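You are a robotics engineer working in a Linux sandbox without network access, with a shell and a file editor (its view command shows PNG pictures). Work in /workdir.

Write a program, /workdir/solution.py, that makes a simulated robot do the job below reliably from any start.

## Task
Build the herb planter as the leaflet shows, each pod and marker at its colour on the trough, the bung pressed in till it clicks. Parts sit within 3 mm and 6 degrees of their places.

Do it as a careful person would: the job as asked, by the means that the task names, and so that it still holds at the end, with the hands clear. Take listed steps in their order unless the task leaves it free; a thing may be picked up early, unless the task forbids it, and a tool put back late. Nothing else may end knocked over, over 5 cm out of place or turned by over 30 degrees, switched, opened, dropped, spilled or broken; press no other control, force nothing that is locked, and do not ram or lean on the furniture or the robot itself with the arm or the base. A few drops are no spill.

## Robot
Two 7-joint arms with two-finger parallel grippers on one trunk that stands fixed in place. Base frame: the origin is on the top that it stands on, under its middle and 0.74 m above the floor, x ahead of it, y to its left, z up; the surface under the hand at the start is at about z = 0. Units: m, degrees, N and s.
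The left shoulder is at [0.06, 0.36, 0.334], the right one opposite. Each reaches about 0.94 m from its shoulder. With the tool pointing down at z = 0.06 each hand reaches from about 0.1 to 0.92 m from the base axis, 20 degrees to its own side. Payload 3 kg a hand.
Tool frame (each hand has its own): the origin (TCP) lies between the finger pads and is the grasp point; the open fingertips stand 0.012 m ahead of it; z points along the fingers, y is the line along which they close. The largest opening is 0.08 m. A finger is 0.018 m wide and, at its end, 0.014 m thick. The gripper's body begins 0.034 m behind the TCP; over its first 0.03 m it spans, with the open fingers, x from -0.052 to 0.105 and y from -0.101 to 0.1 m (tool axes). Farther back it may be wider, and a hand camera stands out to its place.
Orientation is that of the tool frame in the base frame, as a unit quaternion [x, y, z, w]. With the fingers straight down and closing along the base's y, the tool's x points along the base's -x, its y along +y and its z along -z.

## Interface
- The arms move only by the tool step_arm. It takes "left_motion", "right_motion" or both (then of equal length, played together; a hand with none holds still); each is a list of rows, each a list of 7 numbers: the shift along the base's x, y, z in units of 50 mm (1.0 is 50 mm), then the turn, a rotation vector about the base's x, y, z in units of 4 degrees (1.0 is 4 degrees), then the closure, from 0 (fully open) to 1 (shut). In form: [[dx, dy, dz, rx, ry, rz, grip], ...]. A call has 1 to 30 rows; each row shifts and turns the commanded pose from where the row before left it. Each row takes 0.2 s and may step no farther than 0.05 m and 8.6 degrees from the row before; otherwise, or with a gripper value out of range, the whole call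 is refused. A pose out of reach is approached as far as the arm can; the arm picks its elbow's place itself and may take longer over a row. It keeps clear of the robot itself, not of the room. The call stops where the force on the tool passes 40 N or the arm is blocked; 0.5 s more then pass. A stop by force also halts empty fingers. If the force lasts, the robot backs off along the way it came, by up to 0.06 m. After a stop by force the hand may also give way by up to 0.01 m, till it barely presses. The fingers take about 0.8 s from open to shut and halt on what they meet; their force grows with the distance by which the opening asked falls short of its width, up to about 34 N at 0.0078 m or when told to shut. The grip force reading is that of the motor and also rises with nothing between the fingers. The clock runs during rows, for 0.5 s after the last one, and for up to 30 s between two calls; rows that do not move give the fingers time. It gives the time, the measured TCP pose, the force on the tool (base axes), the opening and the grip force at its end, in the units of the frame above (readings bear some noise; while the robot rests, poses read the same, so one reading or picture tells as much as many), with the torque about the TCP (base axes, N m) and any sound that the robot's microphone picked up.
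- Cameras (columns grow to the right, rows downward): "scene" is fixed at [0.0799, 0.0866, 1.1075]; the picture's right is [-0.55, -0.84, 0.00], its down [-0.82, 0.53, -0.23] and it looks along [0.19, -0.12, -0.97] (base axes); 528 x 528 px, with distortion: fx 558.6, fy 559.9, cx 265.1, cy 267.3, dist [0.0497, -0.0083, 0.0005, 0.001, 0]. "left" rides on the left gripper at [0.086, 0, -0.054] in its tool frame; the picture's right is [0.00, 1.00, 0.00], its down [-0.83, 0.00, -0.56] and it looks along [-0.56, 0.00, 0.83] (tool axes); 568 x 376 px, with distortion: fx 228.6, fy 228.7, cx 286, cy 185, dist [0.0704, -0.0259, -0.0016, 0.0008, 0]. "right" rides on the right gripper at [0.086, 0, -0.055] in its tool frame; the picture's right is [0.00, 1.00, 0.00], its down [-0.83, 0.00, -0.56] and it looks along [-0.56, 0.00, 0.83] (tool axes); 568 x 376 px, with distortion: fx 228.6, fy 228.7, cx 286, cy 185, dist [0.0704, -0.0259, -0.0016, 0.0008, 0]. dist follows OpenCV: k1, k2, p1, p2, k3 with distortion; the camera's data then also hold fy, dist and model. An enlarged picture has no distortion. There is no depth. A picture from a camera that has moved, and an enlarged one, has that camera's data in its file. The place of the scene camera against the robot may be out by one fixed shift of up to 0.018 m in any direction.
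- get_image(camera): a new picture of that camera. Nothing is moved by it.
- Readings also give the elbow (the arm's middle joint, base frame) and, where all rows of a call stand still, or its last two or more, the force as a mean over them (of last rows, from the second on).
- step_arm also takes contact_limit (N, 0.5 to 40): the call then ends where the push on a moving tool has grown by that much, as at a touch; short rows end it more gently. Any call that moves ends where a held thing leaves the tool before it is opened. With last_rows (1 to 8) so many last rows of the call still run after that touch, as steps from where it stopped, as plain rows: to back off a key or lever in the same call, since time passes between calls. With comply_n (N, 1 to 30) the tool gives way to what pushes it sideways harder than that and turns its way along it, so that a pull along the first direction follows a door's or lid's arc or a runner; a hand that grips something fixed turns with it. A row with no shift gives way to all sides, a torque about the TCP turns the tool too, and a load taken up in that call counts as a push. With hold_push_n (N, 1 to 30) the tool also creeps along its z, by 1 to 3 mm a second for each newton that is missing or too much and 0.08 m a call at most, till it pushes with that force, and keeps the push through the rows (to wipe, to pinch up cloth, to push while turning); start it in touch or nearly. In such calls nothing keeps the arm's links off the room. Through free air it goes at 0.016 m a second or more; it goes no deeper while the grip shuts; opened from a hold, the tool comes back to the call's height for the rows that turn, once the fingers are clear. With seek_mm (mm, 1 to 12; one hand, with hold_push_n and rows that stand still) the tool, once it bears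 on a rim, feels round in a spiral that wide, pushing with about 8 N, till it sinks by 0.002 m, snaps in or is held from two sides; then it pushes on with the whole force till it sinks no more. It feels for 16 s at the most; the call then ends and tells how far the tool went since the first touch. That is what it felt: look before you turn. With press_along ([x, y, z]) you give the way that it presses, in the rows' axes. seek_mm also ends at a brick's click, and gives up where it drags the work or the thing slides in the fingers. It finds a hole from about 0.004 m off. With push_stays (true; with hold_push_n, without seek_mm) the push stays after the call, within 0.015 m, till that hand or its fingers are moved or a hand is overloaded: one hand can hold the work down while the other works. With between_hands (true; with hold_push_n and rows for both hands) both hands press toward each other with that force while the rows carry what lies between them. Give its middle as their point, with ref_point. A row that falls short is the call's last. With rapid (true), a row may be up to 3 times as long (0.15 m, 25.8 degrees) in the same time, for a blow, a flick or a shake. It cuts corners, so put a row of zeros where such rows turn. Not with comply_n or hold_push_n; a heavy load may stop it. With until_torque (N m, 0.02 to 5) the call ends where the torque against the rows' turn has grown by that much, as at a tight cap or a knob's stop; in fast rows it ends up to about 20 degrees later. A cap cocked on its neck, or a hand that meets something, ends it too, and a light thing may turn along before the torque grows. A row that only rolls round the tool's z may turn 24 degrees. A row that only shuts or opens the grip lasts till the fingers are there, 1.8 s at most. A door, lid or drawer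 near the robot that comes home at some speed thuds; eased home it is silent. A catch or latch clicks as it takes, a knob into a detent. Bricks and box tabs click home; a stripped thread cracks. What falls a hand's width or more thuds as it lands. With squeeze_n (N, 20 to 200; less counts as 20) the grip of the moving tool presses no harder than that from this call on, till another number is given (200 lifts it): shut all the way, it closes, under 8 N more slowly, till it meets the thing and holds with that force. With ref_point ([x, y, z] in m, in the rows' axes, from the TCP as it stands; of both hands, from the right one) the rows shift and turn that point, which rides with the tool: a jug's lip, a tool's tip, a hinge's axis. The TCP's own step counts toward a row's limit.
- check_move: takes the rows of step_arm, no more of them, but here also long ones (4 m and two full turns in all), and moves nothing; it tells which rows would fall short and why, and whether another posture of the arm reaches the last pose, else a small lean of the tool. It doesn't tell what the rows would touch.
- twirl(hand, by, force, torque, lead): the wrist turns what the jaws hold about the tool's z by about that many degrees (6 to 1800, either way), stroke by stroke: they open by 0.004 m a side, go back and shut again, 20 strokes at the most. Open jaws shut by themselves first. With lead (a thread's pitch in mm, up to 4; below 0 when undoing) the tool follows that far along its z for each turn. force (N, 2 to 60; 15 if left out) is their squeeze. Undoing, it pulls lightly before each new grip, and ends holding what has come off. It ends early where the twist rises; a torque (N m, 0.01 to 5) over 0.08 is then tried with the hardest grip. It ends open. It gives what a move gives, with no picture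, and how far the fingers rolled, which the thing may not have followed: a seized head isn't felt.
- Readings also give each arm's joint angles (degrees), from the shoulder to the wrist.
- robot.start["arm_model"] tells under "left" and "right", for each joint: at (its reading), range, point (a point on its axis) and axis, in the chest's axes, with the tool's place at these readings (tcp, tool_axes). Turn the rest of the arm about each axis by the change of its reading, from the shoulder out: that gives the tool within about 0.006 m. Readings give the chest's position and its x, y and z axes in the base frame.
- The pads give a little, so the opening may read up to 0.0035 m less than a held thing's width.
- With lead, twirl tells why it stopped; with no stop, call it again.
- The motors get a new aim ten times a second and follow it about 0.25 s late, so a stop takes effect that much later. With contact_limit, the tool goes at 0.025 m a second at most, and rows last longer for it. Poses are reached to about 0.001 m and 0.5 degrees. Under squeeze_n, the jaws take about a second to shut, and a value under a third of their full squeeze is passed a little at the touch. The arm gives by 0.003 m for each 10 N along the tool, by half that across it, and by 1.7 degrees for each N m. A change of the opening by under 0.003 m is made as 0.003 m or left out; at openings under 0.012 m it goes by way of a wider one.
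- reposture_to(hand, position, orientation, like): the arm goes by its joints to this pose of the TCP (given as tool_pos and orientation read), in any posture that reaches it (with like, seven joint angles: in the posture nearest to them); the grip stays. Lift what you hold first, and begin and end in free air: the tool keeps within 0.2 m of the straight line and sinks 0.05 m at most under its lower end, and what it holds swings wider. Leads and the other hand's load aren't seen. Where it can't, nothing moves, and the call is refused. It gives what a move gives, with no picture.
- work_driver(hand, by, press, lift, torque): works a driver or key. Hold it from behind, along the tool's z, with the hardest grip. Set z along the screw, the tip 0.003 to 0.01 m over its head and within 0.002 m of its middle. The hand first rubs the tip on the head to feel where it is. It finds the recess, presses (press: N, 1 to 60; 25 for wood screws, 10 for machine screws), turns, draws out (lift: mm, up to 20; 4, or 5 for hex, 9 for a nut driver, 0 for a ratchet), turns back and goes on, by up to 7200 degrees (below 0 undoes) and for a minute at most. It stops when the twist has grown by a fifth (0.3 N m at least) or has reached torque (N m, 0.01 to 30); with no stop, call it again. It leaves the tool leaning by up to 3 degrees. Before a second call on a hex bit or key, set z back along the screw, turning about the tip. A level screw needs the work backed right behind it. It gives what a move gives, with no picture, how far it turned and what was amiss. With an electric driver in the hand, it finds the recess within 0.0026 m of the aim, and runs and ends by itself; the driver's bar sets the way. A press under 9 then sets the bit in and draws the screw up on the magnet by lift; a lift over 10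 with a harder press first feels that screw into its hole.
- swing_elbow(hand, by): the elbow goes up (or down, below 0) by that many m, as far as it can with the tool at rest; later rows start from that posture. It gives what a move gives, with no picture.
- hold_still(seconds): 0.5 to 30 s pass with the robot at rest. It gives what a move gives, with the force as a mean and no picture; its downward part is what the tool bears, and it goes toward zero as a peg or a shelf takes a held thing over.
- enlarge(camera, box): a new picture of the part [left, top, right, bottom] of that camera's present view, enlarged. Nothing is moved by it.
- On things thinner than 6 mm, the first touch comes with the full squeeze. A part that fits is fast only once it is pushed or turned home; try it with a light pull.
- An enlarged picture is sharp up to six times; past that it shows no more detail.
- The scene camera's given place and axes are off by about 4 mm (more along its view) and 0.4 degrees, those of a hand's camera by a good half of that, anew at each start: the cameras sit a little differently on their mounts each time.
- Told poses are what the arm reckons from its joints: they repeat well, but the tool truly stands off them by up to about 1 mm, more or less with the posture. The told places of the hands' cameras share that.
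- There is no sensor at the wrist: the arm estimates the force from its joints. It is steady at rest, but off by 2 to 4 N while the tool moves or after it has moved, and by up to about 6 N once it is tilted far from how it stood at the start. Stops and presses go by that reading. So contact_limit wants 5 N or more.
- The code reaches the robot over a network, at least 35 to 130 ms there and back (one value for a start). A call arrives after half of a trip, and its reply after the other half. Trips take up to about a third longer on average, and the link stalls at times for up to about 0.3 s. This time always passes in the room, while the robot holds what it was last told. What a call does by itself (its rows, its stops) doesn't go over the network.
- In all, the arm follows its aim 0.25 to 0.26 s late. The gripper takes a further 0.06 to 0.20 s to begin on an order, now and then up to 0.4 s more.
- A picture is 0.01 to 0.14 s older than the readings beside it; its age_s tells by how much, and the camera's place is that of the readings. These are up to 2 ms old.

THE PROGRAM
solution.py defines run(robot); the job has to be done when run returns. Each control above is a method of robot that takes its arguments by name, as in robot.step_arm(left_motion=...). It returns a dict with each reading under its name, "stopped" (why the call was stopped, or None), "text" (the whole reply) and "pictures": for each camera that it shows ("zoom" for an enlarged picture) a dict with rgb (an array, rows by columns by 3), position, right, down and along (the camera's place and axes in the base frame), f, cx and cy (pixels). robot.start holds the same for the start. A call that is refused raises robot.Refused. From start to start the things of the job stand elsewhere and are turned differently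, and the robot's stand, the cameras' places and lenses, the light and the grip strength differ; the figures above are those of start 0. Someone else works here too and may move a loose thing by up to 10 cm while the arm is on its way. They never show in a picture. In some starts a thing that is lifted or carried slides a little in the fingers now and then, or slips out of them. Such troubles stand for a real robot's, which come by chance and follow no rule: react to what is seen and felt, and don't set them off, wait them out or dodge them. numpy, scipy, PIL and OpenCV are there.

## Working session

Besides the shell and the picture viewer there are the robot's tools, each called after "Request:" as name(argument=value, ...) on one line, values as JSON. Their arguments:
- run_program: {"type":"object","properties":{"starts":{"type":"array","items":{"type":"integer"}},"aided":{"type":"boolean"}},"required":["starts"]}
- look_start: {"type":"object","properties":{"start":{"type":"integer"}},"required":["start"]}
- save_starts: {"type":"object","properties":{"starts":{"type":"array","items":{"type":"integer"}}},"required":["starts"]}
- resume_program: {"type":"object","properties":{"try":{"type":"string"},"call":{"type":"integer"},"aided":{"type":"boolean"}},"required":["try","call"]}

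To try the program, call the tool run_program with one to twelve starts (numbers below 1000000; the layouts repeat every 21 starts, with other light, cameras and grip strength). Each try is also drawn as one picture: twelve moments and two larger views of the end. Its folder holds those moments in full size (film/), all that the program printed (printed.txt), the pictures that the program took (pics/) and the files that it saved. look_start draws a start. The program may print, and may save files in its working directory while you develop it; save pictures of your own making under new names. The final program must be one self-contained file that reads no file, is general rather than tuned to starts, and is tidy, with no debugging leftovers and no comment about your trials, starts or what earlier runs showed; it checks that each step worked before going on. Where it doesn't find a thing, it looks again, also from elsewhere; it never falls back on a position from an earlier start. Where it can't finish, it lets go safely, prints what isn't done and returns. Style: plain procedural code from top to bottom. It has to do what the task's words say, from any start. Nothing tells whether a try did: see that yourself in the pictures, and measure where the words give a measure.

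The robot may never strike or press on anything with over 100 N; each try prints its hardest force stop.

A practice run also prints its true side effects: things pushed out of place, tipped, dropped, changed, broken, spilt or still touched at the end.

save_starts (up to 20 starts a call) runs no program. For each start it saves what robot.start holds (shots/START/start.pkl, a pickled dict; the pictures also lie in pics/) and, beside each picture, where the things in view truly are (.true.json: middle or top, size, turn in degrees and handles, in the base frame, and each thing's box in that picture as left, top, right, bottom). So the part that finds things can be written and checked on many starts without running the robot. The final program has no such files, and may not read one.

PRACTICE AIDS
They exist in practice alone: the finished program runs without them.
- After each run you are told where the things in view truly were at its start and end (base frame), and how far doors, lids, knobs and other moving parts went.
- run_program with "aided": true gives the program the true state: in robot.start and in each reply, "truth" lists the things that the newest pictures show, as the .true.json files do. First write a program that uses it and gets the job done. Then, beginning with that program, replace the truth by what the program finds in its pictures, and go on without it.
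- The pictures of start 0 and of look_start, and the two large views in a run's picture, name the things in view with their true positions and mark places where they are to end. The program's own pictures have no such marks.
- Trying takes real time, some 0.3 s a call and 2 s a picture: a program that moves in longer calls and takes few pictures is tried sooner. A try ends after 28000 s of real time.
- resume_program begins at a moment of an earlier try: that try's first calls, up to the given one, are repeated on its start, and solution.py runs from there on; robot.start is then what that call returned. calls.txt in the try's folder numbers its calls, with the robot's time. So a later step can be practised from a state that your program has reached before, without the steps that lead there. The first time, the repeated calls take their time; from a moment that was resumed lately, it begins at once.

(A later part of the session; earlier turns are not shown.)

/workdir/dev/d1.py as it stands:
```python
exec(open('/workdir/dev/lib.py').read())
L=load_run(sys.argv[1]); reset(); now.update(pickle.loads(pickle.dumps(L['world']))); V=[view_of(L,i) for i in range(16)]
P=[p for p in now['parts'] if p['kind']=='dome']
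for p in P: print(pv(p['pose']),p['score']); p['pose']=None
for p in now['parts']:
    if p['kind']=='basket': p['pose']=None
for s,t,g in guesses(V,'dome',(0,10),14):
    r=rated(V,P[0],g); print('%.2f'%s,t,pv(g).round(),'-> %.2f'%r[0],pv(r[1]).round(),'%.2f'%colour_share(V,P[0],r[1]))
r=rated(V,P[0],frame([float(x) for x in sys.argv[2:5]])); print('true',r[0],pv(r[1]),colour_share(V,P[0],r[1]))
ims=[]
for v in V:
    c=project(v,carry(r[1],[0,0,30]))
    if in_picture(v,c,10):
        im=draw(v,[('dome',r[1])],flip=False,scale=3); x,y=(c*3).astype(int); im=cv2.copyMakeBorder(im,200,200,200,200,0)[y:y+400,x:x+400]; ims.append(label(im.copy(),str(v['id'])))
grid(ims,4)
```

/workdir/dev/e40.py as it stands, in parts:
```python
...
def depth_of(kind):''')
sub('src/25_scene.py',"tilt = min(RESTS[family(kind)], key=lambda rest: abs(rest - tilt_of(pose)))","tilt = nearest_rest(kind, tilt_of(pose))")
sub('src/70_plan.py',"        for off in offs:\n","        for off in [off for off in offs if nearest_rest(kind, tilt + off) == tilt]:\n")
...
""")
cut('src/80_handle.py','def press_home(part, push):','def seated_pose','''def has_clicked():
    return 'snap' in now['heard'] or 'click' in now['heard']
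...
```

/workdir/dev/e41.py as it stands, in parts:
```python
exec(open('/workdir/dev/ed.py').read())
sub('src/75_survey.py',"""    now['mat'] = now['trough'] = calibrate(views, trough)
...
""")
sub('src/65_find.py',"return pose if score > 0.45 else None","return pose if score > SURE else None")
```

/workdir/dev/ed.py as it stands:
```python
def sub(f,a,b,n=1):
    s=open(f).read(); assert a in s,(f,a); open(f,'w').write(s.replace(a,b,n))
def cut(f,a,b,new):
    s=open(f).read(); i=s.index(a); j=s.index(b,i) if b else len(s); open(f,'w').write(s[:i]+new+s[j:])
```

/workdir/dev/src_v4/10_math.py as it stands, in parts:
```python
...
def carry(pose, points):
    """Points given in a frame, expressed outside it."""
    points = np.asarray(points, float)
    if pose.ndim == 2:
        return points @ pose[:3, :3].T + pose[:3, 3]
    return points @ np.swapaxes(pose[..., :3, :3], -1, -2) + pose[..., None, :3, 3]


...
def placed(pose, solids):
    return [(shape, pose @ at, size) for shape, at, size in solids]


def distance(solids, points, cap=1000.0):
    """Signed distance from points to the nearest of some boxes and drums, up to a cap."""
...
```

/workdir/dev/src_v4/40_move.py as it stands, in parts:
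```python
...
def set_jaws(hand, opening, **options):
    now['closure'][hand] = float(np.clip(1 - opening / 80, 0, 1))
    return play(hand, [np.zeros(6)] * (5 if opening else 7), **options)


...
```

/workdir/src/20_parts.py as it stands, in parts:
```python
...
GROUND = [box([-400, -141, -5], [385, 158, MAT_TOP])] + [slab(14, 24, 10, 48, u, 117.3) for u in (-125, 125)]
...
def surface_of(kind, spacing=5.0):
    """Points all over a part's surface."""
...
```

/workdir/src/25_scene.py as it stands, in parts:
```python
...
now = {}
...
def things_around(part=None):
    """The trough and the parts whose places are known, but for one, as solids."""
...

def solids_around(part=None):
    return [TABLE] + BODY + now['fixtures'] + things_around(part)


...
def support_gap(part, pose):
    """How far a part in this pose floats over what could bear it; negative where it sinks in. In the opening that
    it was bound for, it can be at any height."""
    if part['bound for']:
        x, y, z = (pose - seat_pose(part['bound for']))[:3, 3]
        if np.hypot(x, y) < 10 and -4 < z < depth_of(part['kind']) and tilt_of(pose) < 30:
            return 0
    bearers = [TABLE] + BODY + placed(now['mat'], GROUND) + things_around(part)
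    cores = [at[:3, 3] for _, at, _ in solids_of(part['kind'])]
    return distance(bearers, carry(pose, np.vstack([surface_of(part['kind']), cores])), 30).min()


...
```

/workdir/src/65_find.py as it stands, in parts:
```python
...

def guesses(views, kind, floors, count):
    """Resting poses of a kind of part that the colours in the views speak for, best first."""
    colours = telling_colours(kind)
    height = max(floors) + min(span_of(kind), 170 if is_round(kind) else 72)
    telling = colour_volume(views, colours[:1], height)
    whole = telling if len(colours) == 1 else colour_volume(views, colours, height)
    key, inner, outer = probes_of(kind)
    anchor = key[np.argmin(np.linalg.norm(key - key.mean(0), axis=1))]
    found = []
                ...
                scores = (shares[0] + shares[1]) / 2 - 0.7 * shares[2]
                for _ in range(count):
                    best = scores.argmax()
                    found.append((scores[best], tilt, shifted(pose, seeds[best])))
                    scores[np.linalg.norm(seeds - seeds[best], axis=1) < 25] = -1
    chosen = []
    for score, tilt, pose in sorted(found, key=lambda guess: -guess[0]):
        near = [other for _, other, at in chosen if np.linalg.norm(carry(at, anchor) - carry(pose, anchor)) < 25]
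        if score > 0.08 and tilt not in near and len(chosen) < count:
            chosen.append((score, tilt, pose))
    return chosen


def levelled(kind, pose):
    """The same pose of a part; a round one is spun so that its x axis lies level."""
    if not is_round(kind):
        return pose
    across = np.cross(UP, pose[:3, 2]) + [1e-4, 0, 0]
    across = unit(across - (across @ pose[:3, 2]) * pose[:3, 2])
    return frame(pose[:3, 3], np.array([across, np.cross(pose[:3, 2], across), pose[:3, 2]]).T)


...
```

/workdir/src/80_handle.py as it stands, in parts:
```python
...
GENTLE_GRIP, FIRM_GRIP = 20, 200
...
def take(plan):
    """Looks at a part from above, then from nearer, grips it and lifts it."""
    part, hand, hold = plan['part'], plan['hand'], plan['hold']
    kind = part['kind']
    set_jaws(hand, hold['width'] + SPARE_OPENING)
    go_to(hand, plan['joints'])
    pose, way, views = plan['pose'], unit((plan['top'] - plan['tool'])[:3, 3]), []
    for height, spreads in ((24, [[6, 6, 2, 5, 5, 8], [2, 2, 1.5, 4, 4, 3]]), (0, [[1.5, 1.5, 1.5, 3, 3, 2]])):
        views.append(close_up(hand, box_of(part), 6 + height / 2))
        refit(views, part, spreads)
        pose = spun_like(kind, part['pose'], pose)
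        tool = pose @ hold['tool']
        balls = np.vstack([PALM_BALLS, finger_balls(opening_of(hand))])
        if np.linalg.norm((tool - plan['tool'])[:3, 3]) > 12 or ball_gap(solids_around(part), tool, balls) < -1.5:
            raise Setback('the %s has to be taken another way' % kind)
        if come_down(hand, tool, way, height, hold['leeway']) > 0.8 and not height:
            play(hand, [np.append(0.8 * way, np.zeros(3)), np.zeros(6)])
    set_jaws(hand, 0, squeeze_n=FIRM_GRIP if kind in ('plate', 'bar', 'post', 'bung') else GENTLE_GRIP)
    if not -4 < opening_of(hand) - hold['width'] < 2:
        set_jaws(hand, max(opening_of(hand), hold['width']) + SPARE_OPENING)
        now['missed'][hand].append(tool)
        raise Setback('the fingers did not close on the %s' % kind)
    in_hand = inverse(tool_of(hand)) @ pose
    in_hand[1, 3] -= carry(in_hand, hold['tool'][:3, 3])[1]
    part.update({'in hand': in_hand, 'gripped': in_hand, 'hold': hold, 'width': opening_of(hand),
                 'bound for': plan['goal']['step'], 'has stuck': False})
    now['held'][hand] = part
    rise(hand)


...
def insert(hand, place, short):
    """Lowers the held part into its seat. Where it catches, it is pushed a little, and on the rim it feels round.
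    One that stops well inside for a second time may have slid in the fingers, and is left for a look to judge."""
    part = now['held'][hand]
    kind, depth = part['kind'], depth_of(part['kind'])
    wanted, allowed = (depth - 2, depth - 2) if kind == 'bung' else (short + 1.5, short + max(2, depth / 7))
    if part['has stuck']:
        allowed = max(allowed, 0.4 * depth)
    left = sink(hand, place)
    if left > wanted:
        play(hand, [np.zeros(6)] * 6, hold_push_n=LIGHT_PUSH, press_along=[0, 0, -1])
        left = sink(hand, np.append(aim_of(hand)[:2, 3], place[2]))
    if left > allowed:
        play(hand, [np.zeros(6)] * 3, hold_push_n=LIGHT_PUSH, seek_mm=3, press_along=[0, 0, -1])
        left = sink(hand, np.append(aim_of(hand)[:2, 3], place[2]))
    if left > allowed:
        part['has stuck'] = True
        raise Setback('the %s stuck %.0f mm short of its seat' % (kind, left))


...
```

```bash
cd /workdir; cp -r src dev/src_v5; sed -n 1,70p runs/033_start30/debug.txt | cut -c1-220; cat src/40_move.py
```

```text
[  43  16] survey ['green', 'purple', 'yellow'] [ 363.02 -175.46   -1.05    0.01  -89.15] {'left': array([-0.02,  0.  ]), 'right': array([-0.02, -0.03])} {'left': array([ 1.4 ,  1.04, -1.86, -0.28,  0.03, -0.3 ]), 'right
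    plate 0.60 | basket 0.37 | basket 0.36 | basket 0.46 t79 | green pod 0.51 | purple pod 0.45 | yellow pod 0.54 t85 | dome 0.56 | dome 0.55 | dome 0.43 | green marker 0.62 | purple marker 0.58 | yellow marker 0.50 | bu
[  43  16] == plate: left cost 10 lean 0 yaw -179 at [ 249. -177.    9.    0.   91.]  (0s)
[  86  17]    refit 0.77 (was 0.60) [-0.03  0.46 -0.72] tilt 0.0 free 0.77/0.0
[  91  18]    refit 0.78 (was 0.60) [-0.02 -0.02 -0.13] tilt 0.0 free 0.78/0.2
[  98  18]    held 23.0 [ 0.    0.2  -0.68 -0.04 -0.   -0.27]
[ 100  20]    in hand 0.59 bottom [-1.46  0.4  -0.02] top [-1.4   0.37 -0.02] turn [-0.12 -0.24 -0.52] 
[ 100  20]    trough 0.59 [-0.27 -0.03 -0.75  0.01]
[ 104  22]    in hand 0.69 bottom [ 0.32 -0.21 -0.21] top [ 0.25 -0.18 -0.21] turn [0.11 0.26 0.15] 
[ 104  22]    trough 0.63 [-0.1  -0.03  0.    0.02]
[ 106  24]    in hand 0.68 bottom [ 0.05  0.04 -0.04] top [ 0.05  0.05 -0.04] turn [ 0.02 -0.01  0.01] 
[ 106  24]    trough 0.59 [ 0.11  0.24  0.07 -0.02]
[ 110  24]      stopped: stopped in row 11 (left hand): touch 
[ 110  24]    sink left 5.3 F [1.8 1.9 2.1] off [ 0.29 -1.01] at [ 1.05  8.19 71.38] open 23.0
[ 112  24]    push moved [ 0.2 -0.5 -4. ] F [1.3 3.  7. ]
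[ 113  24]      stopped: stopped in row 4 (left hand): touch 
[ 113  24]    sink left 1.2 F [1.7 1.7 2.9] off [-0.2  0.5] at [ 1.24  8.32 67.74] open 23.0
[ 117  25]    trough 0.60 [ 0.04 -0.11 -0.06 -0.01]
[ 117  25]    confirm 0.73 [-5.11  0.1   2.59  0.25  1.75  0.02] OFF
[ 120  26]    trough 0.58 [0.08 0.24 0.63 0.  ]
[ 120  26]    confirm 0.80 [-5.07 -0.21  1.89  0.43  1.68  0.07] OFF
[ 125  27]    trough 0.58 [ 0.12 -0.04  0.08 -0.02]
[ 125  27]    confirm 0.65 [-5.22  0.38  2.82  0.75  1.62  0.1 ] OFF
[ 130  28]    trough 0.51 [-0.04 -0.3   0.43  0.04]
[ 130  28]    confirm 0.57 [-5.08  0.29  2.47  0.41  1.77  0.03] OFF
Setback: the plate does not sit right.
[ 130  28] == plate: right cost 6 lean 2 yaw 1 at [ 371. -180.   68.    2.   91.]  (0s)
[ 145  29]    refit 0.64 (was 0.60) [-1.26 -0.47 -1.78] tilt 1.5 free 0.64/1.5
[ 147  30]    refit 0.67 (was 0.60) [-0.11 -0.1   0.04] tilt 1.5 free 0.67/1.5
[ 151  30]      stopped: stopped in row 4 (right hand): the force on the tool passed its limit at 443 N (the readings are from after the stop) 
[ 153  30]    held 23.4 [-0.09  1.44 -1.81 -0.04  0.36 -0.22]
[ 156  32]    in hand 0.61 bottom [-0.91  0.94 -3.28] top [-0.69  1.24 -3.27] turn [ 1.15 -0.86 -0.37] 
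[ 156  32]    trough 0.62 [ 0.19  3.68 -0.37 -0.93]
[ 159  34]    in hand 0.63 bottom [ 0.15  0.14 -0.05] top [ 0.16  0.13 -0.05] turn [-0.01 -0.02 -0.05] 
[ 159  34]    trough 0.66 [-0.62 -0.8  -0.86  0.04]
[ 163  34]      stopped: stopped in row 11 (right hand): touch 
[ 163  34]    sink left 5.0 F [-0.2  0.2  0. ] off [0.13 0.45] at [-0.54  8.18 70.7 ] open 23.4
[ 165  34]    push moved [ 0.4  0.  -0.5] F [-3.5 -1.9  8.8]
[ 166  34]      stopped: stopped in row 6 (right hand): touch 
[ 166  34]    sink left 3.9 F [-0.9  0.4  1.1] off [0.1 0. ] at [-0.54  8.8  69.58] open 23.4
[ 171  34]      stopped: stopped in row 3 (right hand): it sank and bears again, or is held from two sides {'the right tool went since the first touch': [-0.0017, -0.0009, -0.005]}
[ 171  34]    push moved [-2.4 -1.  -5. ] F [ 0.3  1.  -0.2]
[ 172  34]    sink left -1.2 F [-0.8  0.3  1.6] off [0.1 0.1] at [ 0.31  6.03 64.44] open 23.4
[ 176  35]    trough 0.65 [-0.71 -0.51 -0.75 -0.01]
[ 176  35]    confirm 0.75 [ 0.12  0.35 -0.28 -0.01 -0.1  -0.06] 
[ 176  35] == basket: right cost 2 lean 0 yaw -32 at [ 456. -408.   10.    0.  103.]  (0s)
[ 181  36]    refit 0.44 (was 0.37) [-0.23 -1.58 -1.24] tilt 0.0 free 0.44/1.1
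[ 186  37]    refit 0.48 (was 0.37) [-0.52  0.1  -0.42] tilt 0.0 free 0.48/0.6
[ 194  37]    held 51.2 [ 0.29 -0.02 -0.38 -0.02  0.15 -0.26]
[ 196  39]    in hand 0.40 bottom [-0.09  1.43  0.11] top [0.11 1.49 0.11] turn [ 0.07 -0.21 -0.01] 
[ 196  39]    trough 0.71 [ 0.04  0.58 -0.06  0.02]
[ 199  41]    in hand 0.43 bottom [ 0.13 -0.08 -0.05] top [ 0.04  0.05 -0.05] turn [ 0.13  0.1  -0.  ] 
[ 199  41]    trough 0.74 [ 0.28 -0.06 -0.    0.01]
[ 206  41]      stopped: stopped in row 28 (right hand): touch 
[ 206  41]    sink left 0.6 F [-0.7  1.2  1.2] off [0.6  0.63] at [-66.63   8.54  35.64] open 51.2
[ 210  42]    trough 0.72 [ 0.17 -0.15 -0.03 -0.04]
[ 210  42]    confirm 0.54 [-0.89  0.25  0.13 -0.09  0.31 -0.  ] 
[ 210  42] == basket: right cost 11 lean 8 yaw -6 at [ 353. -409.    9.    0.   84.]  (1s)
[ 217  43]    refit 0.40 (was 0.36) [-0.94 -0.79  0.04] tilt 0.0 free 0.40/0.9
[ 223  44]    refit 0.43 (was 0.36) [-0.43 -0.04 -0.7 ] tilt 0.0 free 0.43/0.4
[ 230  44]    held 51.2 [-0.05 -0.06  0.19 -0.06  0.07 -0.08]
[ 233  46]    in hand 0.55 bottom [-0.52  1.23  0.45] top [-0.45  1.22  0.44] turn [-0.01 -0.07 -0.03] 
[ 233  46]    trough 0.67 [ 0.17  0.64  0.65 -0.12]
[ 236  48]    in hand 0.50 bottom [ 0.11 -0.02 -0.15] top [ 0.18  0.12 -0.16] turn [ 0.14 -0.08 -0.02] 
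[ 236  48]    trough 0.66 [-0.16  0.02 -0.22  0.02]
[ 243  48]      stopped: stopped in row 26 (right hand): touch 
[ 243  48]    sink left 1.3 F [-0.7  0.4  1.3] off [ 0.24 -0.2 ] at [ 0.14  8.2  36.26] open 51.2
[ 246  49]    trough 0.68 [0.43 0.23 0.23 0.02]
[ 246  49]    confirm 0.51 [-0.35 -0.81  0.02 -0.29  0.17 -0.  ] 
[ 246  49] == basket: right cost 65 lean 50 yaw -160 at [ 210. -416.   16.   79.  -83.] STAGE (13s)
# ---------------------------------------------------------------- moving

def note(reply):
    if 'left_tool_pos' in reply:
        now['readings'] = reply
        now['seen tool'] = {}
        now['heard'] += str(reply.get('heard', ''))
    return reply


def reading(hand, name):
    return np.array(now['readings'][hand + '_' + name], float)


def joints_of(hand):
    return reading(hand, 'joint angles')


def opening_of(hand):
    return 1000 * float(reading(hand, 'opening'))


def tool_of(hand):
    """The tool's pose; a picture taken since the last move tells it more finely than the readings."""
    if hand in now['seen tool']:
        return now['seen tool'][hand]
    return frame(1000 * reading(hand, 'tool_pos') + now['tool offset'][hand],
                 Rotation.from_quat(reading(hand, 'orientation')).as_matrix())


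def aim_of(hand):
    """The commanded pose, round which the tool scatters by some tenths of a mm and up to half a degree."""
    return shifted(now['aim'][hand], now['tool offset'][hand])


def check_held(hand, stopped):
    """Makes sure by the opening that a hand still has its part, if any. What has fallen near the trough may have
    knocked the parts that stand out of it, so these have to be checked again."""
    part = now['held'][hand]
    if part is None:
        return
    if 'left the tool' in (stopped or ''):
        note(now['robot'].hold_still(seconds=1.5))
    part['pose'] = tool_of(hand) @ part['in hand']
    if opening_of(hand) < part['width'] - (2 if part['width'] < 16 else part['width'] / 2):
        now['held'][hand] = None
        if distance(placed(now['trough'], TROUGH_WALLS), box_of(part) * [1, 1, 0]).min() < 40:
            for other in now['parts']:
                other['checked'] &= family(other['kind']) not in ('dome', 'marker', 'float', 'post')
        lose(part, 'has slipped out of the fingers')


def play(hand, rows, **options):
    """Runs rows of shifts (mm) and turns (degrees) and keeps track of the commanded pose; gives the reason for a stop."""
    rows = np.array(rows, float)
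    rows[:, :3] = np.diff(rows[:, :3].cumsum(0).round(1), axis=0, prepend=0)
    for batch in np.split(rows, range(30, len(rows), 30)):
        motion = [[*(row[:3] / 50).tolist(), *(row[3:] / 4).tolist(), now['closure'][hand]] for row in batch]
        stopped = note(now['robot'].step_arm(**{hand + '_motion': motion}, **options))['stopped']
        path = [now['aim'][hand]]
        for step in np.repeat(batch / 8, 8, axis=0):
            path.append(frame(path[-1][:3, 3] + step[:3], turn(step[3:]) @ path[-1][:3, :3]))
        reached = shifted(tool_of(hand), -now['tool offset'][hand])
        nearest = min(path, key=lambda pose: np.linalg.norm((pose - reached)[:3, 3]))
        astray = np.linalg.norm((nearest - reached)[:3, 3]) > 2 or 'measured' in (stopped or '') or 'hold_push_n' in options
        now['aim'][hand] = reached if astray else nearest if stopped else path[-1]
        check_held(hand, stopped)
        if stopped:
            return stopped
    return None


def rows_to(start, end, stride):
    step = np.concatenate([end[:3, 3] - start[:3, 3], turn_between(start, end)])
    count = int(np.ceil(max(1, np.linalg.norm(step[:3]) / stride, np.linalg.norm(step[3:]) / 5)))
    return [step / count] * count


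def set_jaws(hand, opening, **options):
    now['closure'][hand] = float(np.clip(1 - opening / 80, 0, 1))
    return play(hand, [np.zeros(6)] * (5 if opening else 7), **options)


def scene_for(hand, other=None):
    """What a moving arm has to reckon with."""
    part = now['held'][hand]
    load = None if part is None else load_balls(part['kind'], part['in hand'])
    balls = [PALM_BALLS, finger_balls(opening_of(hand))]
    return {'solids': solids_around(part) + FENCE + haunts(), 'other': joints_of(OTHER[hand]) if other is None else other,
            'load': load, 'balls': np.vstack(balls + ([] if load is None else [load]))}


def glide(hand, tools):
    """Takes the tool through some poses by rows."""
    stops = [now['aim'][hand], *tools]
    play(hand, [row for start, end in zip(stops, stops[1:]) for row in rows_to(start, end, 30)] + [np.zeros(6)] * 2)


def reposture(hand, joints):
    """Asks the robot to go to a posture by its joints; tells whether it agreed to."""
    pose = tool_at(hand, joints)
    try:
        reply = note(now['robot'].reposture_to(hand=hand, position=(pose[:3, 3] / 1000).tolist(), like=joints.tolist(),
                                               orientation=Rotation.from_matrix(pose[:3, :3]).as_quat().tolist()))
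    except now['robot'].Refused:
        return False
    now['aim'][hand] = shifted(tool_of(hand), -now['tool offset'][hand]) if reply['stopped'] else pose
    check_held(hand, reply['stopped'])
    return True


def swing(hand, joints, splits=5):
    """Goes to a posture in legs short enough for the tool to stay near a straight line and for the robot to agree;
    the shortest go by rows. Tells whether the arm got there."""
    start = joints_of(hand)
    tools = tool_at(hand, joint_line(start, joints))
    places = tools[:, :3, 3]
    chord = places[0] + np.linspace(0, 1, len(places))[:, None] * (places[-1] - places[0])
    straight = np.linalg.norm(places - chord, axis=1).max() < 150 and places[:, 2].min() > places[[0, -1], 2].min() - 30
    if not (straight and reposture(hand, joints)):
        if splits and np.abs(joints - start).max() > 12:
            return swing(hand, (start + joints) / 2, splits - 1) and swing(hand, joints, splits - 1)
        glide(hand, tools[::-3][::-1])
    elbows = link_frames(hand, [joints, joints_of(hand)])[2][:, :3, 3]
    return np.linalg.norm(tool_of(hand)[:3, 3] - places[-1]) < 6 and np.linalg.norm(elbows[0] - elbows[1]) < 90


def miss_cost(hand, tools):
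    """High for tool poses near those at which a hand has failed before."""
    marks = np.array([(0, 0, -150), (60, 0, 0)])
    aparts = [np.linalg.norm(carry(tools, marks) - carry(tool, marks), axis=-1).max(-1) for tool in now['missed'][hand]]
    return sum(30 * np.maximum(0, 1 - apart / 50) for apart in aparts)


def travel(hand, joints):
    """Goes to a posture through free air; the other arm makes way where it has to."""
    if np.abs(joints - joints_of(hand)).max() < 1:
        return True
    scene = scene_for(hand)
    in_the_way = self_gap(hand, joint_line(joints_of(hand), joints)[::2], scene['other'], scene['load']).min() < 90
    if in_the_way and joints is not REST and np.abs(scene['other'] - REST).max() > 10:
        travel(OTHER[hand], REST)
        scene = scene_for(hand)
    route = joint_route(hand, joints_of(hand), joints, scene)
    if route is not None and all(swing(hand, stop) for stop in route):
        return True
    now['missed'][hand].append(tool_at(hand, joints))
    return False


def best_posture(hand, poses, costs=None):
    """The handiest free posture that gives one of these tool poses, or None."""
    scene = scene_for(hand, other=REST)
    poses = np.array(poses)
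    costs = np.zeros(len(poses)) if costs is None else np.array(costs, float)
    costs = costs + miss_cost(hand, poses)
    free = ball_gap(scene['solids'], poses, scene['balls']) > 17
    options = [(postures(hand, pose, np.arange(-197.0, 108, 8)), cost) for pose, cost in zip(poses[free], costs[free])]
    if not options:
        return None
    joints = np.concatenate([found for found, _ in options])
    costs = np.concatenate([np.full(len(found), cost) for found, cost in options])
    costs = costs + posture_cost(hand, joints) + np.abs(joints - joints_of(hand)).max(-1) / 60
    joints = joints[np.argsort(costs)][:400]
    joints = joints[joint_room(joints) > 4]
    if not len(joints):
        return None
    joints = joints[arm_gap(hand, joints, scene['solids'], REST, scene['load']) > 17]
    return joints[0] if len(joints) else None
```

```bash
cd /workdir; cat src/70_plan.py; cat dev/p12.py dev/s7.py
```

```text
# ---------------------------------------------------------------- choosing how to hold a part

# For each kind: the point between the pads, the width there, how far ahead of the TCP it lies, and a cost.
GRIPS = {
    'plate': [((x, 0, 8), 23.2, 6, 0) for x in (-33, 33)],
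    'basket': [((0, 0, 51), 52, 9.5, 0), ((0, 0, 35), 41, 4, 4), ((0, 0, 12), 36.5, 4, 12)],
    'pod': [((0, 0, 57), 34.6, 8.5, 0), ((0, 0, 48), 34.6, 4, 3), ((0, 0, 14), 30, 4, 12)],
    'dome': [((0, 0, 48), 16, 7, 0), ((0, 0, 22), 59, 4, 5)],
    'marker': [((0, 0, 36), 34, 3, 0), ((0, 0, 25), 34, 3, 8)],
    'bung': [((0, 0, 15), 27.5, 6, 0), ((0, 0, 4), 21.2, 8, 10)],
    'tube': [((0, 0, z), 19.6, 3, cost) for z, cost in ((74, 0), (42, 12), (12, 14))],
    'float': [((0, 0, 93), 12.5, 5, 0), ((0, 0, 50), 5, 5, 14), ((0, 0, 11), 13, 5, 12)],
    'post': [((0, 0, z), 14, 4, cost) for z, cost in ((145, 0), (100, 1), (55, 12), (15, 14))],
    'bar': [((x, 0, 6.5), 32, 6, 0) for x in (-120, 120)],
}
SPARE_OPENING = 10.0
STEEPEST = 61.0
EASY, HARD = 12, 36
HEIGHTS = np.array([0, 6, 14, 25, 40, 55, 70, 85, 100, 120, 145, 175, 210.0])


def turns_of(kind):
    """The turns about its axis after which a part is the same as before."""
    return frame(axes=rot(2, np.arange(0, 360, 15) if is_round(kind) else [0]))


def own_gap(kind, tools, opening):
    """The room between the hand, at some poses in a part's frame, and that part. Fingers go into the plate's holes."""
    return ball_gap(solids_of(kind), tools, PALM_BALLS if kind == 'plate' else np.vstack([PALM_BALLS, finger_balls(opening)]), 3)


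@lru_cache(None)
def holds_of(kind):
    """The ways to hold a part: the tool's pose in the part's frame, the width and a cost."""
    holds = []
    tilts = {'plate': [0], 'bar': [0, -10, 10, -20, 20]}.get(kind, np.arange(-180, 180, 7.5))
    for point, width, depth, cost in GRIPS[family(kind)]:
        for spin in [0] if is_round(kind) else [0, 180] if kind == 'bar' else [90, 270]:
            for tilt in tilts:
                for side, ahead in [(side, ahead) for side in (0, -5, 5) for ahead in {depth, (depth + 11) / 2, 11}]:
                    axes = rot(2, spin) @ rot(1, tilt) @ DOWN
                    tool = frame(point - axes @ [side, 0, ahead], axes)
                    blind = kind == 'bar' and point[0] * axes[0, 0] < 0
                    if not blind and own_gap(kind, tool, width + 7) > 2:
                        holds.append({'tool': tool, 'width': width, 'leeway': max(0, 6 - ahead),
                                      'cost': cost + abs(side) / 2.5 + (ahead - depth) / 2})
    return holds


def tight_holds(part):
    """For a round part that stands too near to something for the usual holds: the roomiest of many random ones."""
    kind, solids, chance = part['kind'], solids_around(part), np.random.default_rng(3)
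    point, width, depth, _ = GRIPS[family(kind)][0]
    low, high = np.array([-360, -14, -180, -6, depth]), np.array([360, 14, 180, 6, 12])
    trials = chance.uniform(low, high, (40000, 5))
    for scatter in (1, 0.6, 0.4, 0.2):
        spin, roll, tilt, side, ahead = trials.T[..., None]
        axes = (rot(2, spin) @ rot(0, roll) @ rot(1, tilt) @ DOWN)[:, 0]
        holds = frame(point - side * axes[:, :, 0] - ahead * axes[:, :, 2], axes)
        usable = lean_cost(part['pose'] @ holds) < np.inf
        trials, holds, tools = trials[usable], holds[usable], part['pose'] @ holds[usable]
        room = np.min([ball_gap(solids, tools, PALM_BALLS, 10) - 2.4, ball_gap(BODY, tools, HULL_BALLS) - 26,
                       3 * ball_gap(solids, tools, finger_balls(width + SPARE_OPENING), 4) - 2,
                       3 * own_gap(kind, holds, width + 8) - 2], 0)
        costs = np.abs(trials[:, 1]) / 5 + np.maximum(0, 6 - room)
        best = np.argsort(costs)[:300]
        trials = np.clip(trials[best] + scatter * chance.normal(0, [6, 3, 5, 2, 1], (15, len(best), 5)), low, high).reshape(-1, 5)
    return [{'tool': holds[k], 'width': width, 'leeway': 0, 'cost': costs[k]} for k in best if room[k] > 0]


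def lean_cost(tools):
    """Low for a hand that points down and closes level; infinite where it leans too far."""
    lean, slope = angle(tools[..., :3, 2], -UP), np.abs(90 - angle(tools[..., :3, 1], UP))
    return np.where((lean < STEEPEST) & (slope < 27), lean / 10 + (lean / 35) ** 2 + slope / 4, np.inf)


def approaches(part, poses, hold, opening, costs, watch):
    """The free ways of the hand down to a part in one of these poses, with the points to watch in view. Each is a
    cost, the part's pose, and the tool's poses at the part and above it."""
    kind, solids = part['kind'], solids_around(part)
    balls = np.vstack([PALM_BALLS, finger_balls(opening)])
    wanted = np.where(balls[:, 2] < -33, 12, np.where(balls[:, 2] > 5, 1.5, 4.5))
    loaded = np.vstack([balls, load_balls(kind, inverse(hold['tool']))])
    costs = costs + lean_cost(poses @ hold['tool'])
    poses, costs = poses[costs < np.inf], costs[costs < np.inf]
    if not len(poses):
        return []
    tools, found = poses @ hold['tool'], []
    free = (ball_gap(solids, tools, balls, 3) > 0.4) & (ball_gap(BODY, tools, finger_balls(opening)) > 20)
    for pose, cost in zip(poses[free], costs[free]):
        tool = pose @ hold['tool']
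        path = np.array([shifted(tool, height * unit(UP - tool[2, 1] * tool[:3, 1])) for height in HEIGHTS])
        gaps = distance(solids, carry(path, loaded[:, :3]), 45) - loaded[:, 3]
        above = (gaps.min(1) > 17) & ((carry(path, loaded[:, :3])[..., 2] - loaded[:, 3]).min(1) > 94)
        above &= own_gap(kind, inverse(pose) @ path, opening) >= 3
        above &= HEIGHTS >= 40
        top = above.argmax()
        gaps = gaps[:top + 1, :len(balls)].min(0)
        if not above.any() or (gaps < wanted / 5).any() or own_gap(kind, inverse(pose) @ path, opening).min() < 0.2:
            continue
        unseen = np.mean([hidden(solids, eye, carry(pose, watch)) for eye in (path[[3, top]] @ MOUNT['left'])[:, :3, 3]])
        found.append((cost + 10 * np.maximum(0, 1 - gaps / wanted).max() ** 2 + 16 * unseen ** 2, pose, tool, path[top]))
    return found


def stance(hand, part, ways, near):
    """Of some ways down to a part, the one that an arm takes best from a posture; None if it can take none."""
    ways = [(cost + np.sum(miss_cost(hand, np.array([tool, top]))), pose, tool, top) for cost, pose, tool, top in ways]
    options = [(way, postures(hand, way[3], np.arange(-197.0, 108, 6))) for way in ways]
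    options = [(way, joints) for way, found in options for joints in found[joint_room(found) > 6]]
    if not options:
        return None
    joints = np.array([joints for _, joints in options])
    costs = [way[0] for way, _ in options] + posture_cost(hand, joints) + np.abs(joints - near).max(1) / 70
    order = np.argsort(costs)[:150]
    solids, best = solids_around(part), None
    for k in order[arm_gap(hand, joints[order], solids, REST) > 13][:16]:
        if best and costs[k] >= best['cost']:
            break
        _, pose, tool, top = options[k][0]
        track = follow(hand, joints[k], [shifted(top, (tool - top)[:3, 3] * share) for share in (1 / 3, 2 / 3, 1)])
        if track is not None and arm_gap(hand, track, solids, REST).min() > 10:
            cost = costs[k] + max(0, posture_cost(hand, track[-1]) - posture_cost(hand, joints[k]))
            cost += max(0, 35 - self_gap(hand, track, REST).min()) / 5
            if best is None or cost < best['cost']:
                best = {'cost': cost, 'pose': pose, 'tool': tool, 'top': top, 'joints': joints[k]}
    return best


def ways_to_take(part, hold):
    poses = part['pose'] @ turns_of(part['kind'])
    return approaches(part, poses, hold, hold['width'] + SPARE_OPENING, np.zeros(len(poses)), surface_of(part['kind'])[::37])


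def ways_to_put(part, hold, goal):
    """Where the fingers would be in the way at its seat, a part may be let go short of it."""
    opening, ways = hold['width'] + SPARE_OPENING, []
    for short in [short for short in (0, 2.5, 6, 12) if short == 0 or (goal['step'] and short < depth_of(part['kind']) / 3)]:
        found = approaches(part, shifted(goal['poses'], short * UP), hold, opening, goal['costs'] + 1.5 * short, goal['watch'])
        ways += found
        if len(found) > len(goal['poses']) // 3:
            break
    return ways


def cheapest(plans):
    return min(filter(None, plans), key=lambda plan: plan['cost'], default=None)


def plan_move(part, goal, holds=None):
    """The best hand, hold and stance for taking a part so that it can be put at its goal; None if there is none."""
    starts = part['pose'] @ turns_of(part['kind'])
    holds = holds_of(part['kind']) if holds is None else holds
    bounds = [hold['cost'] + lean_cost(starts @ hold['tool']).min()
              + np.min(goal['costs'] + lean_cost(goal['poses'] @ hold['tool']), initial=np.inf) for hold in holds]
    plans = []
    for k in np.argsort(bounds):
        if bounds[k] == np.inf or len(plans) > 5 or (plans and bounds[k] + 7 > min(plan['cost'] for plan in plans)):
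            break
        takes = ways_to_take(part, holds[k])
        puts = takes and ways_to_put(part, holds[k], goal)
        for hand in HANDS if puts else []:
            take = stance(hand, part, takes, joints_of(hand))
            put = take and stance(hand, part, puts, take['joints'])
            if put:
                plans.append(dict(take, part=part, hand=hand, hold=holds[k], goal=goal, cost=holds[k]['cost'] + take['cost'] + put['cost']))
    return cheapest(plans)


def seat_goal(part, step):
    """A part's seat on the trough as a goal. Flat parts keep the way they face, where they can, unless the seat is
    only a spare one."""
    kind, around = part['kind'], np.radians(np.arange(0, 360, 30))
    watch = np.stack([14 * np.cos(around), 14 * np.sin(around), np.full(12, depth_of(kind) + 2)], 1)
    any_way = is_round(kind) or step['spare']
    poses = seat_pose(step) @ frame(axes=rot(2, np.arange(0, 360, 15 if any_way else 180)))
    costs = 6.0 * (poses[:, :3, 0] @ part['pose'][:3, 0] < -0.5) * (not any_way) + EASY * step['spare']
    return {'step': step, 'poses': poses, 'costs': costs, 'watch': watch}


def free_spots(part, count):
    """Places on the mat or the table, well away from other things, where a part can be set down."""
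    spots = [(u, v, MAT_TOP) for u in range(-360, 341, 20) for v in range(-100, 121, 20)]
    spots = carry(now['mat'], spots + [(u, v, 0) for u in range(-200, 321, 20) for v in (-185, -205)])
    room = distance(BODY + now['fixtures'][1:] + things_around(part), spots + 15 * UP, 110)
    merit = room - np.linalg.norm(spots - part['pose'][:3, 3], axis=1) / 12 - np.maximum(0, 260 - spots[:, 0]) / 5
    merit[room < span_of(part['kind']) / 2 + 15] = -np.inf
    chosen = []
    while len(chosen) < count and merit.max() > -np.inf:
        chosen.append(spots[merit.argmax()])
        merit[np.linalg.norm(spots - chosen[-1], axis=1) < 70] = -np.inf
    return chosen


@lru_cache(None)
def handy_holds(kind, tilt):
    """A few holds by which a part that rests at a tilt, far from other things, can be taken and turned toward upright."""
    slant = tilt - min(tilt / 2, 45)
    holds = sorted(holds_of(kind), key=lambda hold: abs(angle(hold['tool'][:3, 2], -UP) - slant) / 3 + hold['cost'])
    alone = {'kind': kind, 'pose': resting(kind, tilt, 0, [500, 1000, 0])}
    return list(islice((hold for hold in holds if ways_to_take(alone, hold)), 4))


def handiness(part, tilt, yaw, spot):
    """The cost of taking a part again after it has been left on a spot."""
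    before, part['pose'] = part['pose'], resting(part['kind'], tilt, yaw, spot)
    ways = [way for hold in handy_holds(part['kind'], tilt) for way in ways_to_take(part, hold)]
    stances = [stance(hand, part, ways, FOLDED) for hand in HANDS]
    part['pose'] = before
    return min([chosen['cost'] for chosen in stances if chosen] + [60]) + tilt / 8


def spot_goal(part, tilt):
    """Free spots as a goal, with a part resting there at a tilt or, if it is squat, so near it that it settles."""
    kind, poses, costs = part['kind'], [], []
    offs = [0] if span_of(kind) > 70 else [0, -10, 10, 24] if tilt else [0, 10]
    yaws, options = range(0, 360, 30), []
    for spot in free_spots(part, 4):
        alike = is_round(kind) and tilt % 180 == 0 and handiness(part, tilt, 0, spot)
        options += [(alike or handiness(part, tilt, yaw, spot), yaw, spot) for yaw in yaws]
    for cost, yaw, spot in sorted(options, key=lambda option: option[0])[:24]:
        for off in [off for off in offs if nearest_rest(kind, tilt + off) == tilt]:
            for spin in (90, 270) if is_round(kind) and tilt + off else (0,):
                poses.append(resting(kind, tilt + off, yaw, spot) @ frame(axes=rot(2, spin)))
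                costs.append(cost + abs(off) / 4)
    return {'step': None, 'poses': np.reshape(poses, (-1, 4, 4)), 'costs': np.array(costs), 'watch': middle_of(kind)[None]}


def resting_goals(part, tilt):
    """Where a part can be left for a while at a tilt. A marker stands only in a hole; those of the posts are free."""
    if family(part['kind']) == 'marker' and not tilt:
        return [seat_goal(part, {'kind': part['kind'], 'place': place, 'spare': True}) for place in POST_PLACES]
    return [spot_goal(part, tilt)]


def plan_to_spot(part):
    """A move after which a part lies better: nearer to upright, or in a roomier place. The more often it has been
    shifted, the less another move is worth that leaves its tilt as it is."""
    kind, tilt_now = part['kind'], tilt_of(part['pose'])
    goals = [(tilt, goal) for tilt in RESTS[family(kind)] if tilt < tilt_now + 12 for goal in resting_goals(part, tilt)]
    plans = [(tilt, plan_move(part, goal)) for tilt, goal in goals]
    if is_round(kind) and not any(plan for _, plan in plans):
        plans = [(tilt, plan_move(part, goal, tight_holds(part))) for tilt, goal in goals[-1:]]
    plans = [(tilt, dict(plan, cost=plan['cost'] + 15 * part['shifts'] * (tilt > tilt_now - 12))) for tilt, plan in plans if plan]
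    return min(plans, key=lambda entry: entry[1]['cost'] + entry[0] / 4)[1] if plans else None


def plan_to_clear(part, step):
    """A move that takes away the loose neighbour which keeps the hands from a part."""
    loose = [other for other in now['parts'] if other is not part and other['pose'] is not None and other['seat'] is None]
    for other in sorted(loose, key=lambda other: np.linalg.norm((other['pose'] - part['pose'])[:2, 3]))[:4]:
        pose, other['pose'] = other['pose'], None
        helps = plan_move(part, seat_goal(part, step)) or plan_to_spot(part)
        other['pose'] = pose
        plan = helps and plan_to_spot(other)
        if plan:
            return plan
    return None


def plan_step(step, parts):
    """The next move for a step: of one of these parts to its seat, or, where that is hard, one that prepares for it."""
    parts, best = sorted(parts, key=lambda part: -part['pose'][0, 3]), None
    for part in parts:
        if best is None or best['cost'] > EASY:
            best = cheapest([best, plan_move(part, seat_goal(part, step))])
    if best is None or best['cost'] > HARD:
        best = cheapest([best] + [plan_to_spot(part) for part in parts])
    return best or cheapest(plan_to_clear(part, step) for part in parts)
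exec(open('/workdir/dev/lib.py').read())
import os
import re
for d in sys.argv[1:]:
    L=load_run(d); E=L['events']; dbg=open(glob.glob('runs/'+d+'*')[0]+'/debug.txt').read()
    h=re.search(r'== plate: (\w+)',dbg).group(1)
    t1=int(re.search(r'\[ *(\d+) +\d+\]    confirm',dbg).group(1)); print(d,h,re.search(r'confirm.*',dbg).group(0))
    for n,t,_ in E:
        T=float(re.search(r't: (.*)',t).group(1))
        if t1-int(os.environ.get('B',14))<T<t1+1:
            g=lambda k:np.array(eval(re.search(h+'_'+k+r': (.*)',t).group(1)))
            R=Rotation.from_quat(g('orientation')).as_matrix()
            print('  %.1f'%T,g('tool_pos')*1000,'tilt',np.degrees(R[:2,2]),'yaw %.2f'%heading(R[:,0]),'F',g('contact_force'),'M',g('moment'),g('opening')*1000,g('gripper_force'),'stop' if 'stopped' in t else '')
exec(open('/workdir/dev/lib.py').read())
L=load_run(sys.argv[1]); E=L['events']
for i in [k for k,e in enumerate(E) if 'passed its limit' in e[1]]:
  h='left' if '(left hand)' in E[i][1] else 'right'
  for e in E[i-3:i+2]:
    print(' | '.join(l[:130].replace(h+'_','') for l in e[1].splitlines() if not l.startswith((OTHER[h],'chest')) and 'elbow' not in l and 'allow' not in l and 'joint' not in l))
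  print()
```

```bash
cd /workdir; export OMP_NUM_THREADS=1 OPENBLAS_NUM_THREADS=1
python3 - <<'P'
exec(open('dev/ed.py').read())
f='src/80_handle.py'
sub(f,"""    wanted, allowed = (depth - 2, depth - 2) if kind == 'bung' else (short + 1.5, short + max(2, depth / 7))
""","""    usual = (short + 1.5, short + max(2, depth / 7))
    wanted, allowed = {'plate': (0.6, 0.6), 'bung': (depth - 2, depth - 2)}.get(kind, usual)
""")
sub(f,"""    set_jaws(hand, 0, squeeze_n=FIRM_GRIP if kind in ('plate', 'bar', 'post', 'bung') else GENTLE_GRIP)
""","""    for squeeze in (GENTLE_GRIP, FIRM_GRIP) if kind in ('bar', 'post', 'bung') else (GENTLE_GRIP,):
        set_jaws(hand, 0, squeeze_n=squeeze)
""")
f='src/65_find.py'
sub(f,"""        if score > 0.08 and tilt not in near and len(chosen) < count:
""","""        if score > 0.08 and tilt not in near and (len(chosen) < count or [other for _, other, _ in chosen].count(tilt) < count / 2):
""")
P
dev/build.sh dev/tail.py; cat dev/lib.py; python3 dev/d1.py 033_start34 358 -481 10
```

```text
2337 lines
import glob,pickle,sys,time
sys.path.insert(0,'/workdir/dev')
from show import grid
for _f in sorted(glob.glob('/workdir/src/*.py')): exec(compile(open(_f).read(),_f,'exec'))
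np.set_printoptions(precision=2,suppress=True,linewidth=170)
STARTS=[0,1,3,4,5,6,8,9,11,12,14,17]
def reset():
    now.clear(); now['colour cast']={h:np.zeros(2) for h in HANDS}; now['parts']=[]; now['camera fix']={h:np.eye(4) for h in HANDS}
    now['ruled out']=[]; now.update(trough=None,fixtures=[],held={h:None for h in HANDS},missed={h:[] for h in HANDS})
def prep(v):
    v['smooth']=cv2.GaussianBlur(np.float32(v['rgb']),(0,0),0.7); return v
def survey_of(s):
    V,t=pickle.load(open(f'/workdir/runs/012_start{s}/survey.pkl','rb'))
    return [prep(v) for p in V for v in p],t
def kind_of(n):
    for a,b in (('basil','green'),('thyme','purple'),('chives','yellow')):
        if a in n: return n.replace(a,b)
    return n.split()[-1]
def draw(v,items,hiders=(),flip=True,scale=1):
    im=cv2.resize(v['rgb'][:,:,::-1].copy(),None,fx=scale,fy=scale,interpolation=cv2.INTER_CUBIC)
    for kind,pose in items:
        eye=camera_of(v)[:3,3]; P,T,N,C=outline(kind,pose,eye)
        P=P[(P-eye)@camera_of(v)[:3,2]>10]
        if len(P): P=P[~hidden(list(hiders)+hand_solids(v['tool'],v['opening']),eye,P)]
        for a in (project(v,P)+.5)*scale-.5:
            if abs(a).max()<5000: cv2.circle(im,(int(a[0]*16),int(a[1]*16)),14,(255,0,255),-1,cv2.LINE_AA,4)
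    return im[::-1,::-1].copy() if flip else im
def pv(p): return np.concatenate([p[:3,3],[angle(p[:3,2],UP),heading(p[:3,0])]])
def load_run(d):
    d=d if d.startswith('runs') else sorted(glob.glob('/workdir/runs/'+d+'*'))[0]
    L=pickle.load(open(d+'/log.pkl','rb')); L['files']=sorted(glob.glob(d+'/pics/*_zoom.png'),key=lambda f:int(f.split('/')[-1].split('_')[0])); return L
def view_of(L,i):
    v=dict(L['views'][i]); v['rgb']=cv2.imread(L['files'][i])[:,:,::-1].copy(); v['id']=i; return prep(v)
def restore(L,e):
    reset(); now.update(pickle.loads(pickle.dumps(e['state']))); return [view_of(L,i) for i in e['views']],now['parts'][e['idx']]
def label(im,t): cv2.putText(im,t,(5,18),0,.55,(0,255,255),2); return im
[ 458.2  -506.94   11.64    0.06  149.13] 0.5531475244713072
[ 236.79 -445.47   11.15    0.05   75.55] 0.4656251114100047
[596.15  83.95  40.51  97.37 -97.43] 0.3157402200619127
0.73 0 [ 237. -446.   10.    0.    0.] -> 0.47 [ 236. -446.   12.    2.   -0.] 0.88
0.72 0 [ 459. -509.   10.    0.    0.] -> 0.55 [ 458. -507.   12.    1.   -0.] 0.87
0.65 90 [ 232. -262.   30.   90. -170.] -> 0.07 [ 252. -252.   28.   90. -143.] 0.99
0.65 90 [ 601.  -23.   40.   90. -102.] -> 0.00 [ 601.  -26.   38.   96. -108.] 0.00
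0.64 90 [504.  85.  40.  90.  95.] -> 0.10 [510.  86.  38.  95.  95.] 0.00
0.64 90 [213. -41.  30.  90.  95.] -> 0.07 [213. -32.  30.  97.  87.] 0.95
0.63 90 [ 231. -249.   30.   90.  136.] -> 0.07 [ 228. -245.   26.   91.  132.] 0.98
0.63 90 [ 226.  -82.   30.   90. -170.] -> 0.09 [ 228.  -82.   31.   99. -166.] 0.99
0.63 90 [ 206. -122.   30.   90.  163.] -> 0.07 [ 219. -121.   27.   95. -180.] 0.82
0.61 90 [ 206. -185.   30.   90.  163.] -> 0.07 [ 222. -182.   28.   95. -178.] 0.76
0.61 90 [ 186. -452.   40.   90.   95.] -> 0.11 [ 191. -453.   39.   86.   97.] 0.74
0.61 90 [510. -50.  30.  90.  95.] -> 0.11 [514. -39.  34. 102. 100.] 0.00
0.61 90 [279. -65.  30.  90. -21.] -> 0.08 [266. -59.  34. 100.  -7.] 0.97
0.60 90 [ 229. -217.   30.   90. -170.] -> 0.08 [ 229. -215.   29.   98. -169.] 0.99
0.56 139 [ 196. -143.   45.  139.  149.] -> 0.03 [ 208. -142.   47.  140.  155.] 0.00
0.56 0 [549.  85.   0.   0.   0.] -> 0.21 [556.  88.   5.   8.  -0.] 0.07
0.56 139 [ 553.   30.   55.  139. -170.] -> 0.13 [ 569.   34.   57.  144. -164.] 0.00
0.55 0 [552. -17.   0.   0.   0.] -> 0.08 [557. -16.  -8.   5.  -0.] 0.80
0.55 0 [ 48. 232.   0.   0.   0.] -> 0.09 [ 52. 236.  -1.   9.  -0.] 0.89
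0.54 139 [188. -69.  45. 139. 136.] -> 0.03 [195. -69.  45. 138. 135.] 0.00
0.53 139 [ 556.  -75.   55.  139. -170.] -> 0.14 [ 573.  -65.   56.  144. -165.] 0.00
0.53 0 [546. -53.   0.   0.   0.] -> 0.16 [540. -62.  -4.   4.  -0.] 0.86
0.53 0 [ 360. -482.   10.    0.    0.] -> 0.49 [ 358. -481.   12.    1.   -0.] 0.62
0.52 139 [ 199. -239.   45.  139.  149.] -> 0.03 [ 202. -234.   45.  139.  146.] 0.00
0.52 139 [ 577.  465.   55.  139. -170.] -> 0.06 [ 583.  473.   57.  141. -168.] 0.59
0.51 139 [546.  67.  55. 139. 163.] -> 0.16 [542.  63.  50. 131. 159.] 0.00
true 0.49132500027997833 [ 357.89 -480.57   12.17    1.16   -0.  ] 0.61822385
```

```bash
cd /workdir; export OMP_NUM_THREADS=1 OPENBLAS_NUM_THREADS=1
python3 - <<'P'
exec(open('dev/ed.py').read())
f='src/65_find.py'
cut(f,"    chosen = []\n    for score, tilt, pose in sorted(found","def levelled",'''    return varied(kind, found, anchor, count) if found else []


''')
sub(f,'''def guesses(views, kind, floors, count):''','''def varied(kind, found, anchor, count):
    """The best of some guesses, with a share for each tilt and none twice. Those that cut into known things count less."""
    clouds = carry(np.array([pose for _, _, pose in found]), surface_of(kind, 11.0))
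    free = distance(things_around() + leaflet_solids(), clouds, 5).min(1) > -5
    chosen = []
    for k in np.argsort(np.where(free, -1, -0.5) * [score for score, _, _ in found]):
        score, tilt, pose = found[k]
        alike = [np.linalg.norm(carry(at, anchor) - carry(pose, anchor)) for _, other, at in chosen if other == tilt]
        if score > 0.08 and min(alike, default=np.inf) > 25 and (len(chosen) < count or len(alike) < count / 2):
            chosen.append(found[k])
    return chosen


def guesses(views, kind, floors, count):''')
f='src/25_scene.py'
sub(f,'''def solids_around(part=None):''','''def leaflet_solids():
    return now['fixtures'][-1:]


def solids_around(part=None):''')
sub(f,"placed(now['mat'], GROUND) + things_around(part)","placed(now['mat'], GROUND) + leaflet_solids() + things_around(part)")
P
dev/build.sh dev/tail.py; python3 dev/d1.py 033_start34 358 -481 10; ls -d runs/03[0-3]*
```

```text
2349 lines
[ 458.2  -506.94   11.64    0.06  149.13] 0.5531475244713072
[ 236.79 -445.47   11.15    0.05   75.55] 0.4656251114100047
[596.15  83.95  40.51  97.37 -97.43] 0.3157402200619127
0.73 0 [ 237. -446.   10.    0.    0.] -> 0.47 [ 236. -446.   12.    2.   -0.] 0.88
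0.72 0 [ 459. -509.   10.    0.    0.] -> 0.55 [ 458. -507.   12.    1.   -0.] 0.87
0.61 90 [ 186. -452.   40.   90.   95.] -> 0.11 [ 191. -453.   39.   86.   97.] 0.74
0.60 90 [276.   4.  30.  90. -21.] -> 0.08 [265.   8.  27.  93.  -7.] 0.98
0.60 90 [174. -44.  30.  90.  95.] -> 0.07 [173. -43.  31.  99.  99.] 0.97
0.59 90 [ 258. -262.   30.   90.  176.] -> 0.08 [ 266. -261.   29.   95. -177.] 1.00
0.56 90 [ 177. -215.   30.   90.   95.] -> 0.08 [ 176. -220.   29.   95.   92.] 0.98
0.55 90 [  2. 225.  40.  90. 108.] -> 0.14 [ -1. 241.  46.  99.  92.] 0.92
0.55 0 [ 48. 232.   0.   0.   0.] -> 0.09 [ 52. 236.  -1.   9.  -0.] 0.89
0.55 90 [502. -33.  40.  90.  68.] -> 0.12 [504. -42.  45. 102.  80.] 0.94
0.53 90 [174. -86.  30.  90.  95.] -> 0.06 [173. -86.  28.  90.  93.] 0.97
0.53 0 [ 360. -482.   10.    0.    0.] -> 0.49 [ 358. -481.   12.    1.   -0.] 0.62
0.52 90 [ 177. -146.   30.   90.   95.] -> 0.07 [ 173. -146.   27.   96.   91.] 0.99
0.52 139 [ 577.  465.   55.  139. -170.] -> 0.06 [ 583.  473.   57.  141. -168.] 0.59
0.51 0 [486.  25.   0.   0.   0.] -> 0.05 [487.  27.  -2.   7.   0.] 0.00
0.51 0 [588. 481.   0.   0.   0.] -> 0.06 [581. 480.  -3.   7.  -0.] 0.87
0.49 0 [ 546. -719.   10.    0.    0.] -> 0.06 [ 540. -720.   10.    6.   -0.] 1.00
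0.43 139 [460. 462.  55. 139. 176.] -> 0.14 [464. 477.  55. 130. 177.] 0.00
0.40 139 [  70. -306.   55.  139.  176.] -> 0.02 [  61. -301.   54.  148.  173.] 0.47
0.39 139 [ 650. -169.   45.  139.  108.] -> 0.00 [ 650. -169.   45.  139.  108.] 0.00
0.39 139 [ 649. -115.   55.  139.   95.] -> 0.00 [ 649. -115.   55.  139.   95.] 0.00
0.38 139 [ 507. -210.   45.  139.    0.] -> 0.05 [ 510. -218.   45.  141.  -13.] 0.00
0.37 139 [ 513. -140.   45.  139.  -21.] -> 0.05 [ 507. -140.   44.  136.  -20.] 0.00
true 0.49132500027997833 [ 357.89 -480.57   12.17    1.16   -0.  ] 0.61822385
runs/030_start10
runs/030_start13
runs/030_start15
runs/030_start16
runs/030_start18
runs/030_start19
runs/030_start2
runs/030_start20
runs/030_start7
runs/031_start15
runs/031_start16
runs/031_start18
runs/031_start19
runs/031_start2
runs/031_start7
runs/032_start21
runs/032_start22
runs/032_start24
runs/032_start25
runs/032_start27
runs/032_start29
runs/032_start30
runs/032_start32
runs/032_start33
runs/032_start35
runs/032_start38
runs/032_start41
runs/033_start23
runs/033_start24
runs/033_start26
runs/033_start28
runs/033_start30
runs/033_start31
runs/033_start34
runs/033_start35
runs/033_start36
runs/033_start37
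runs/033_start39
runs/033_start40
```

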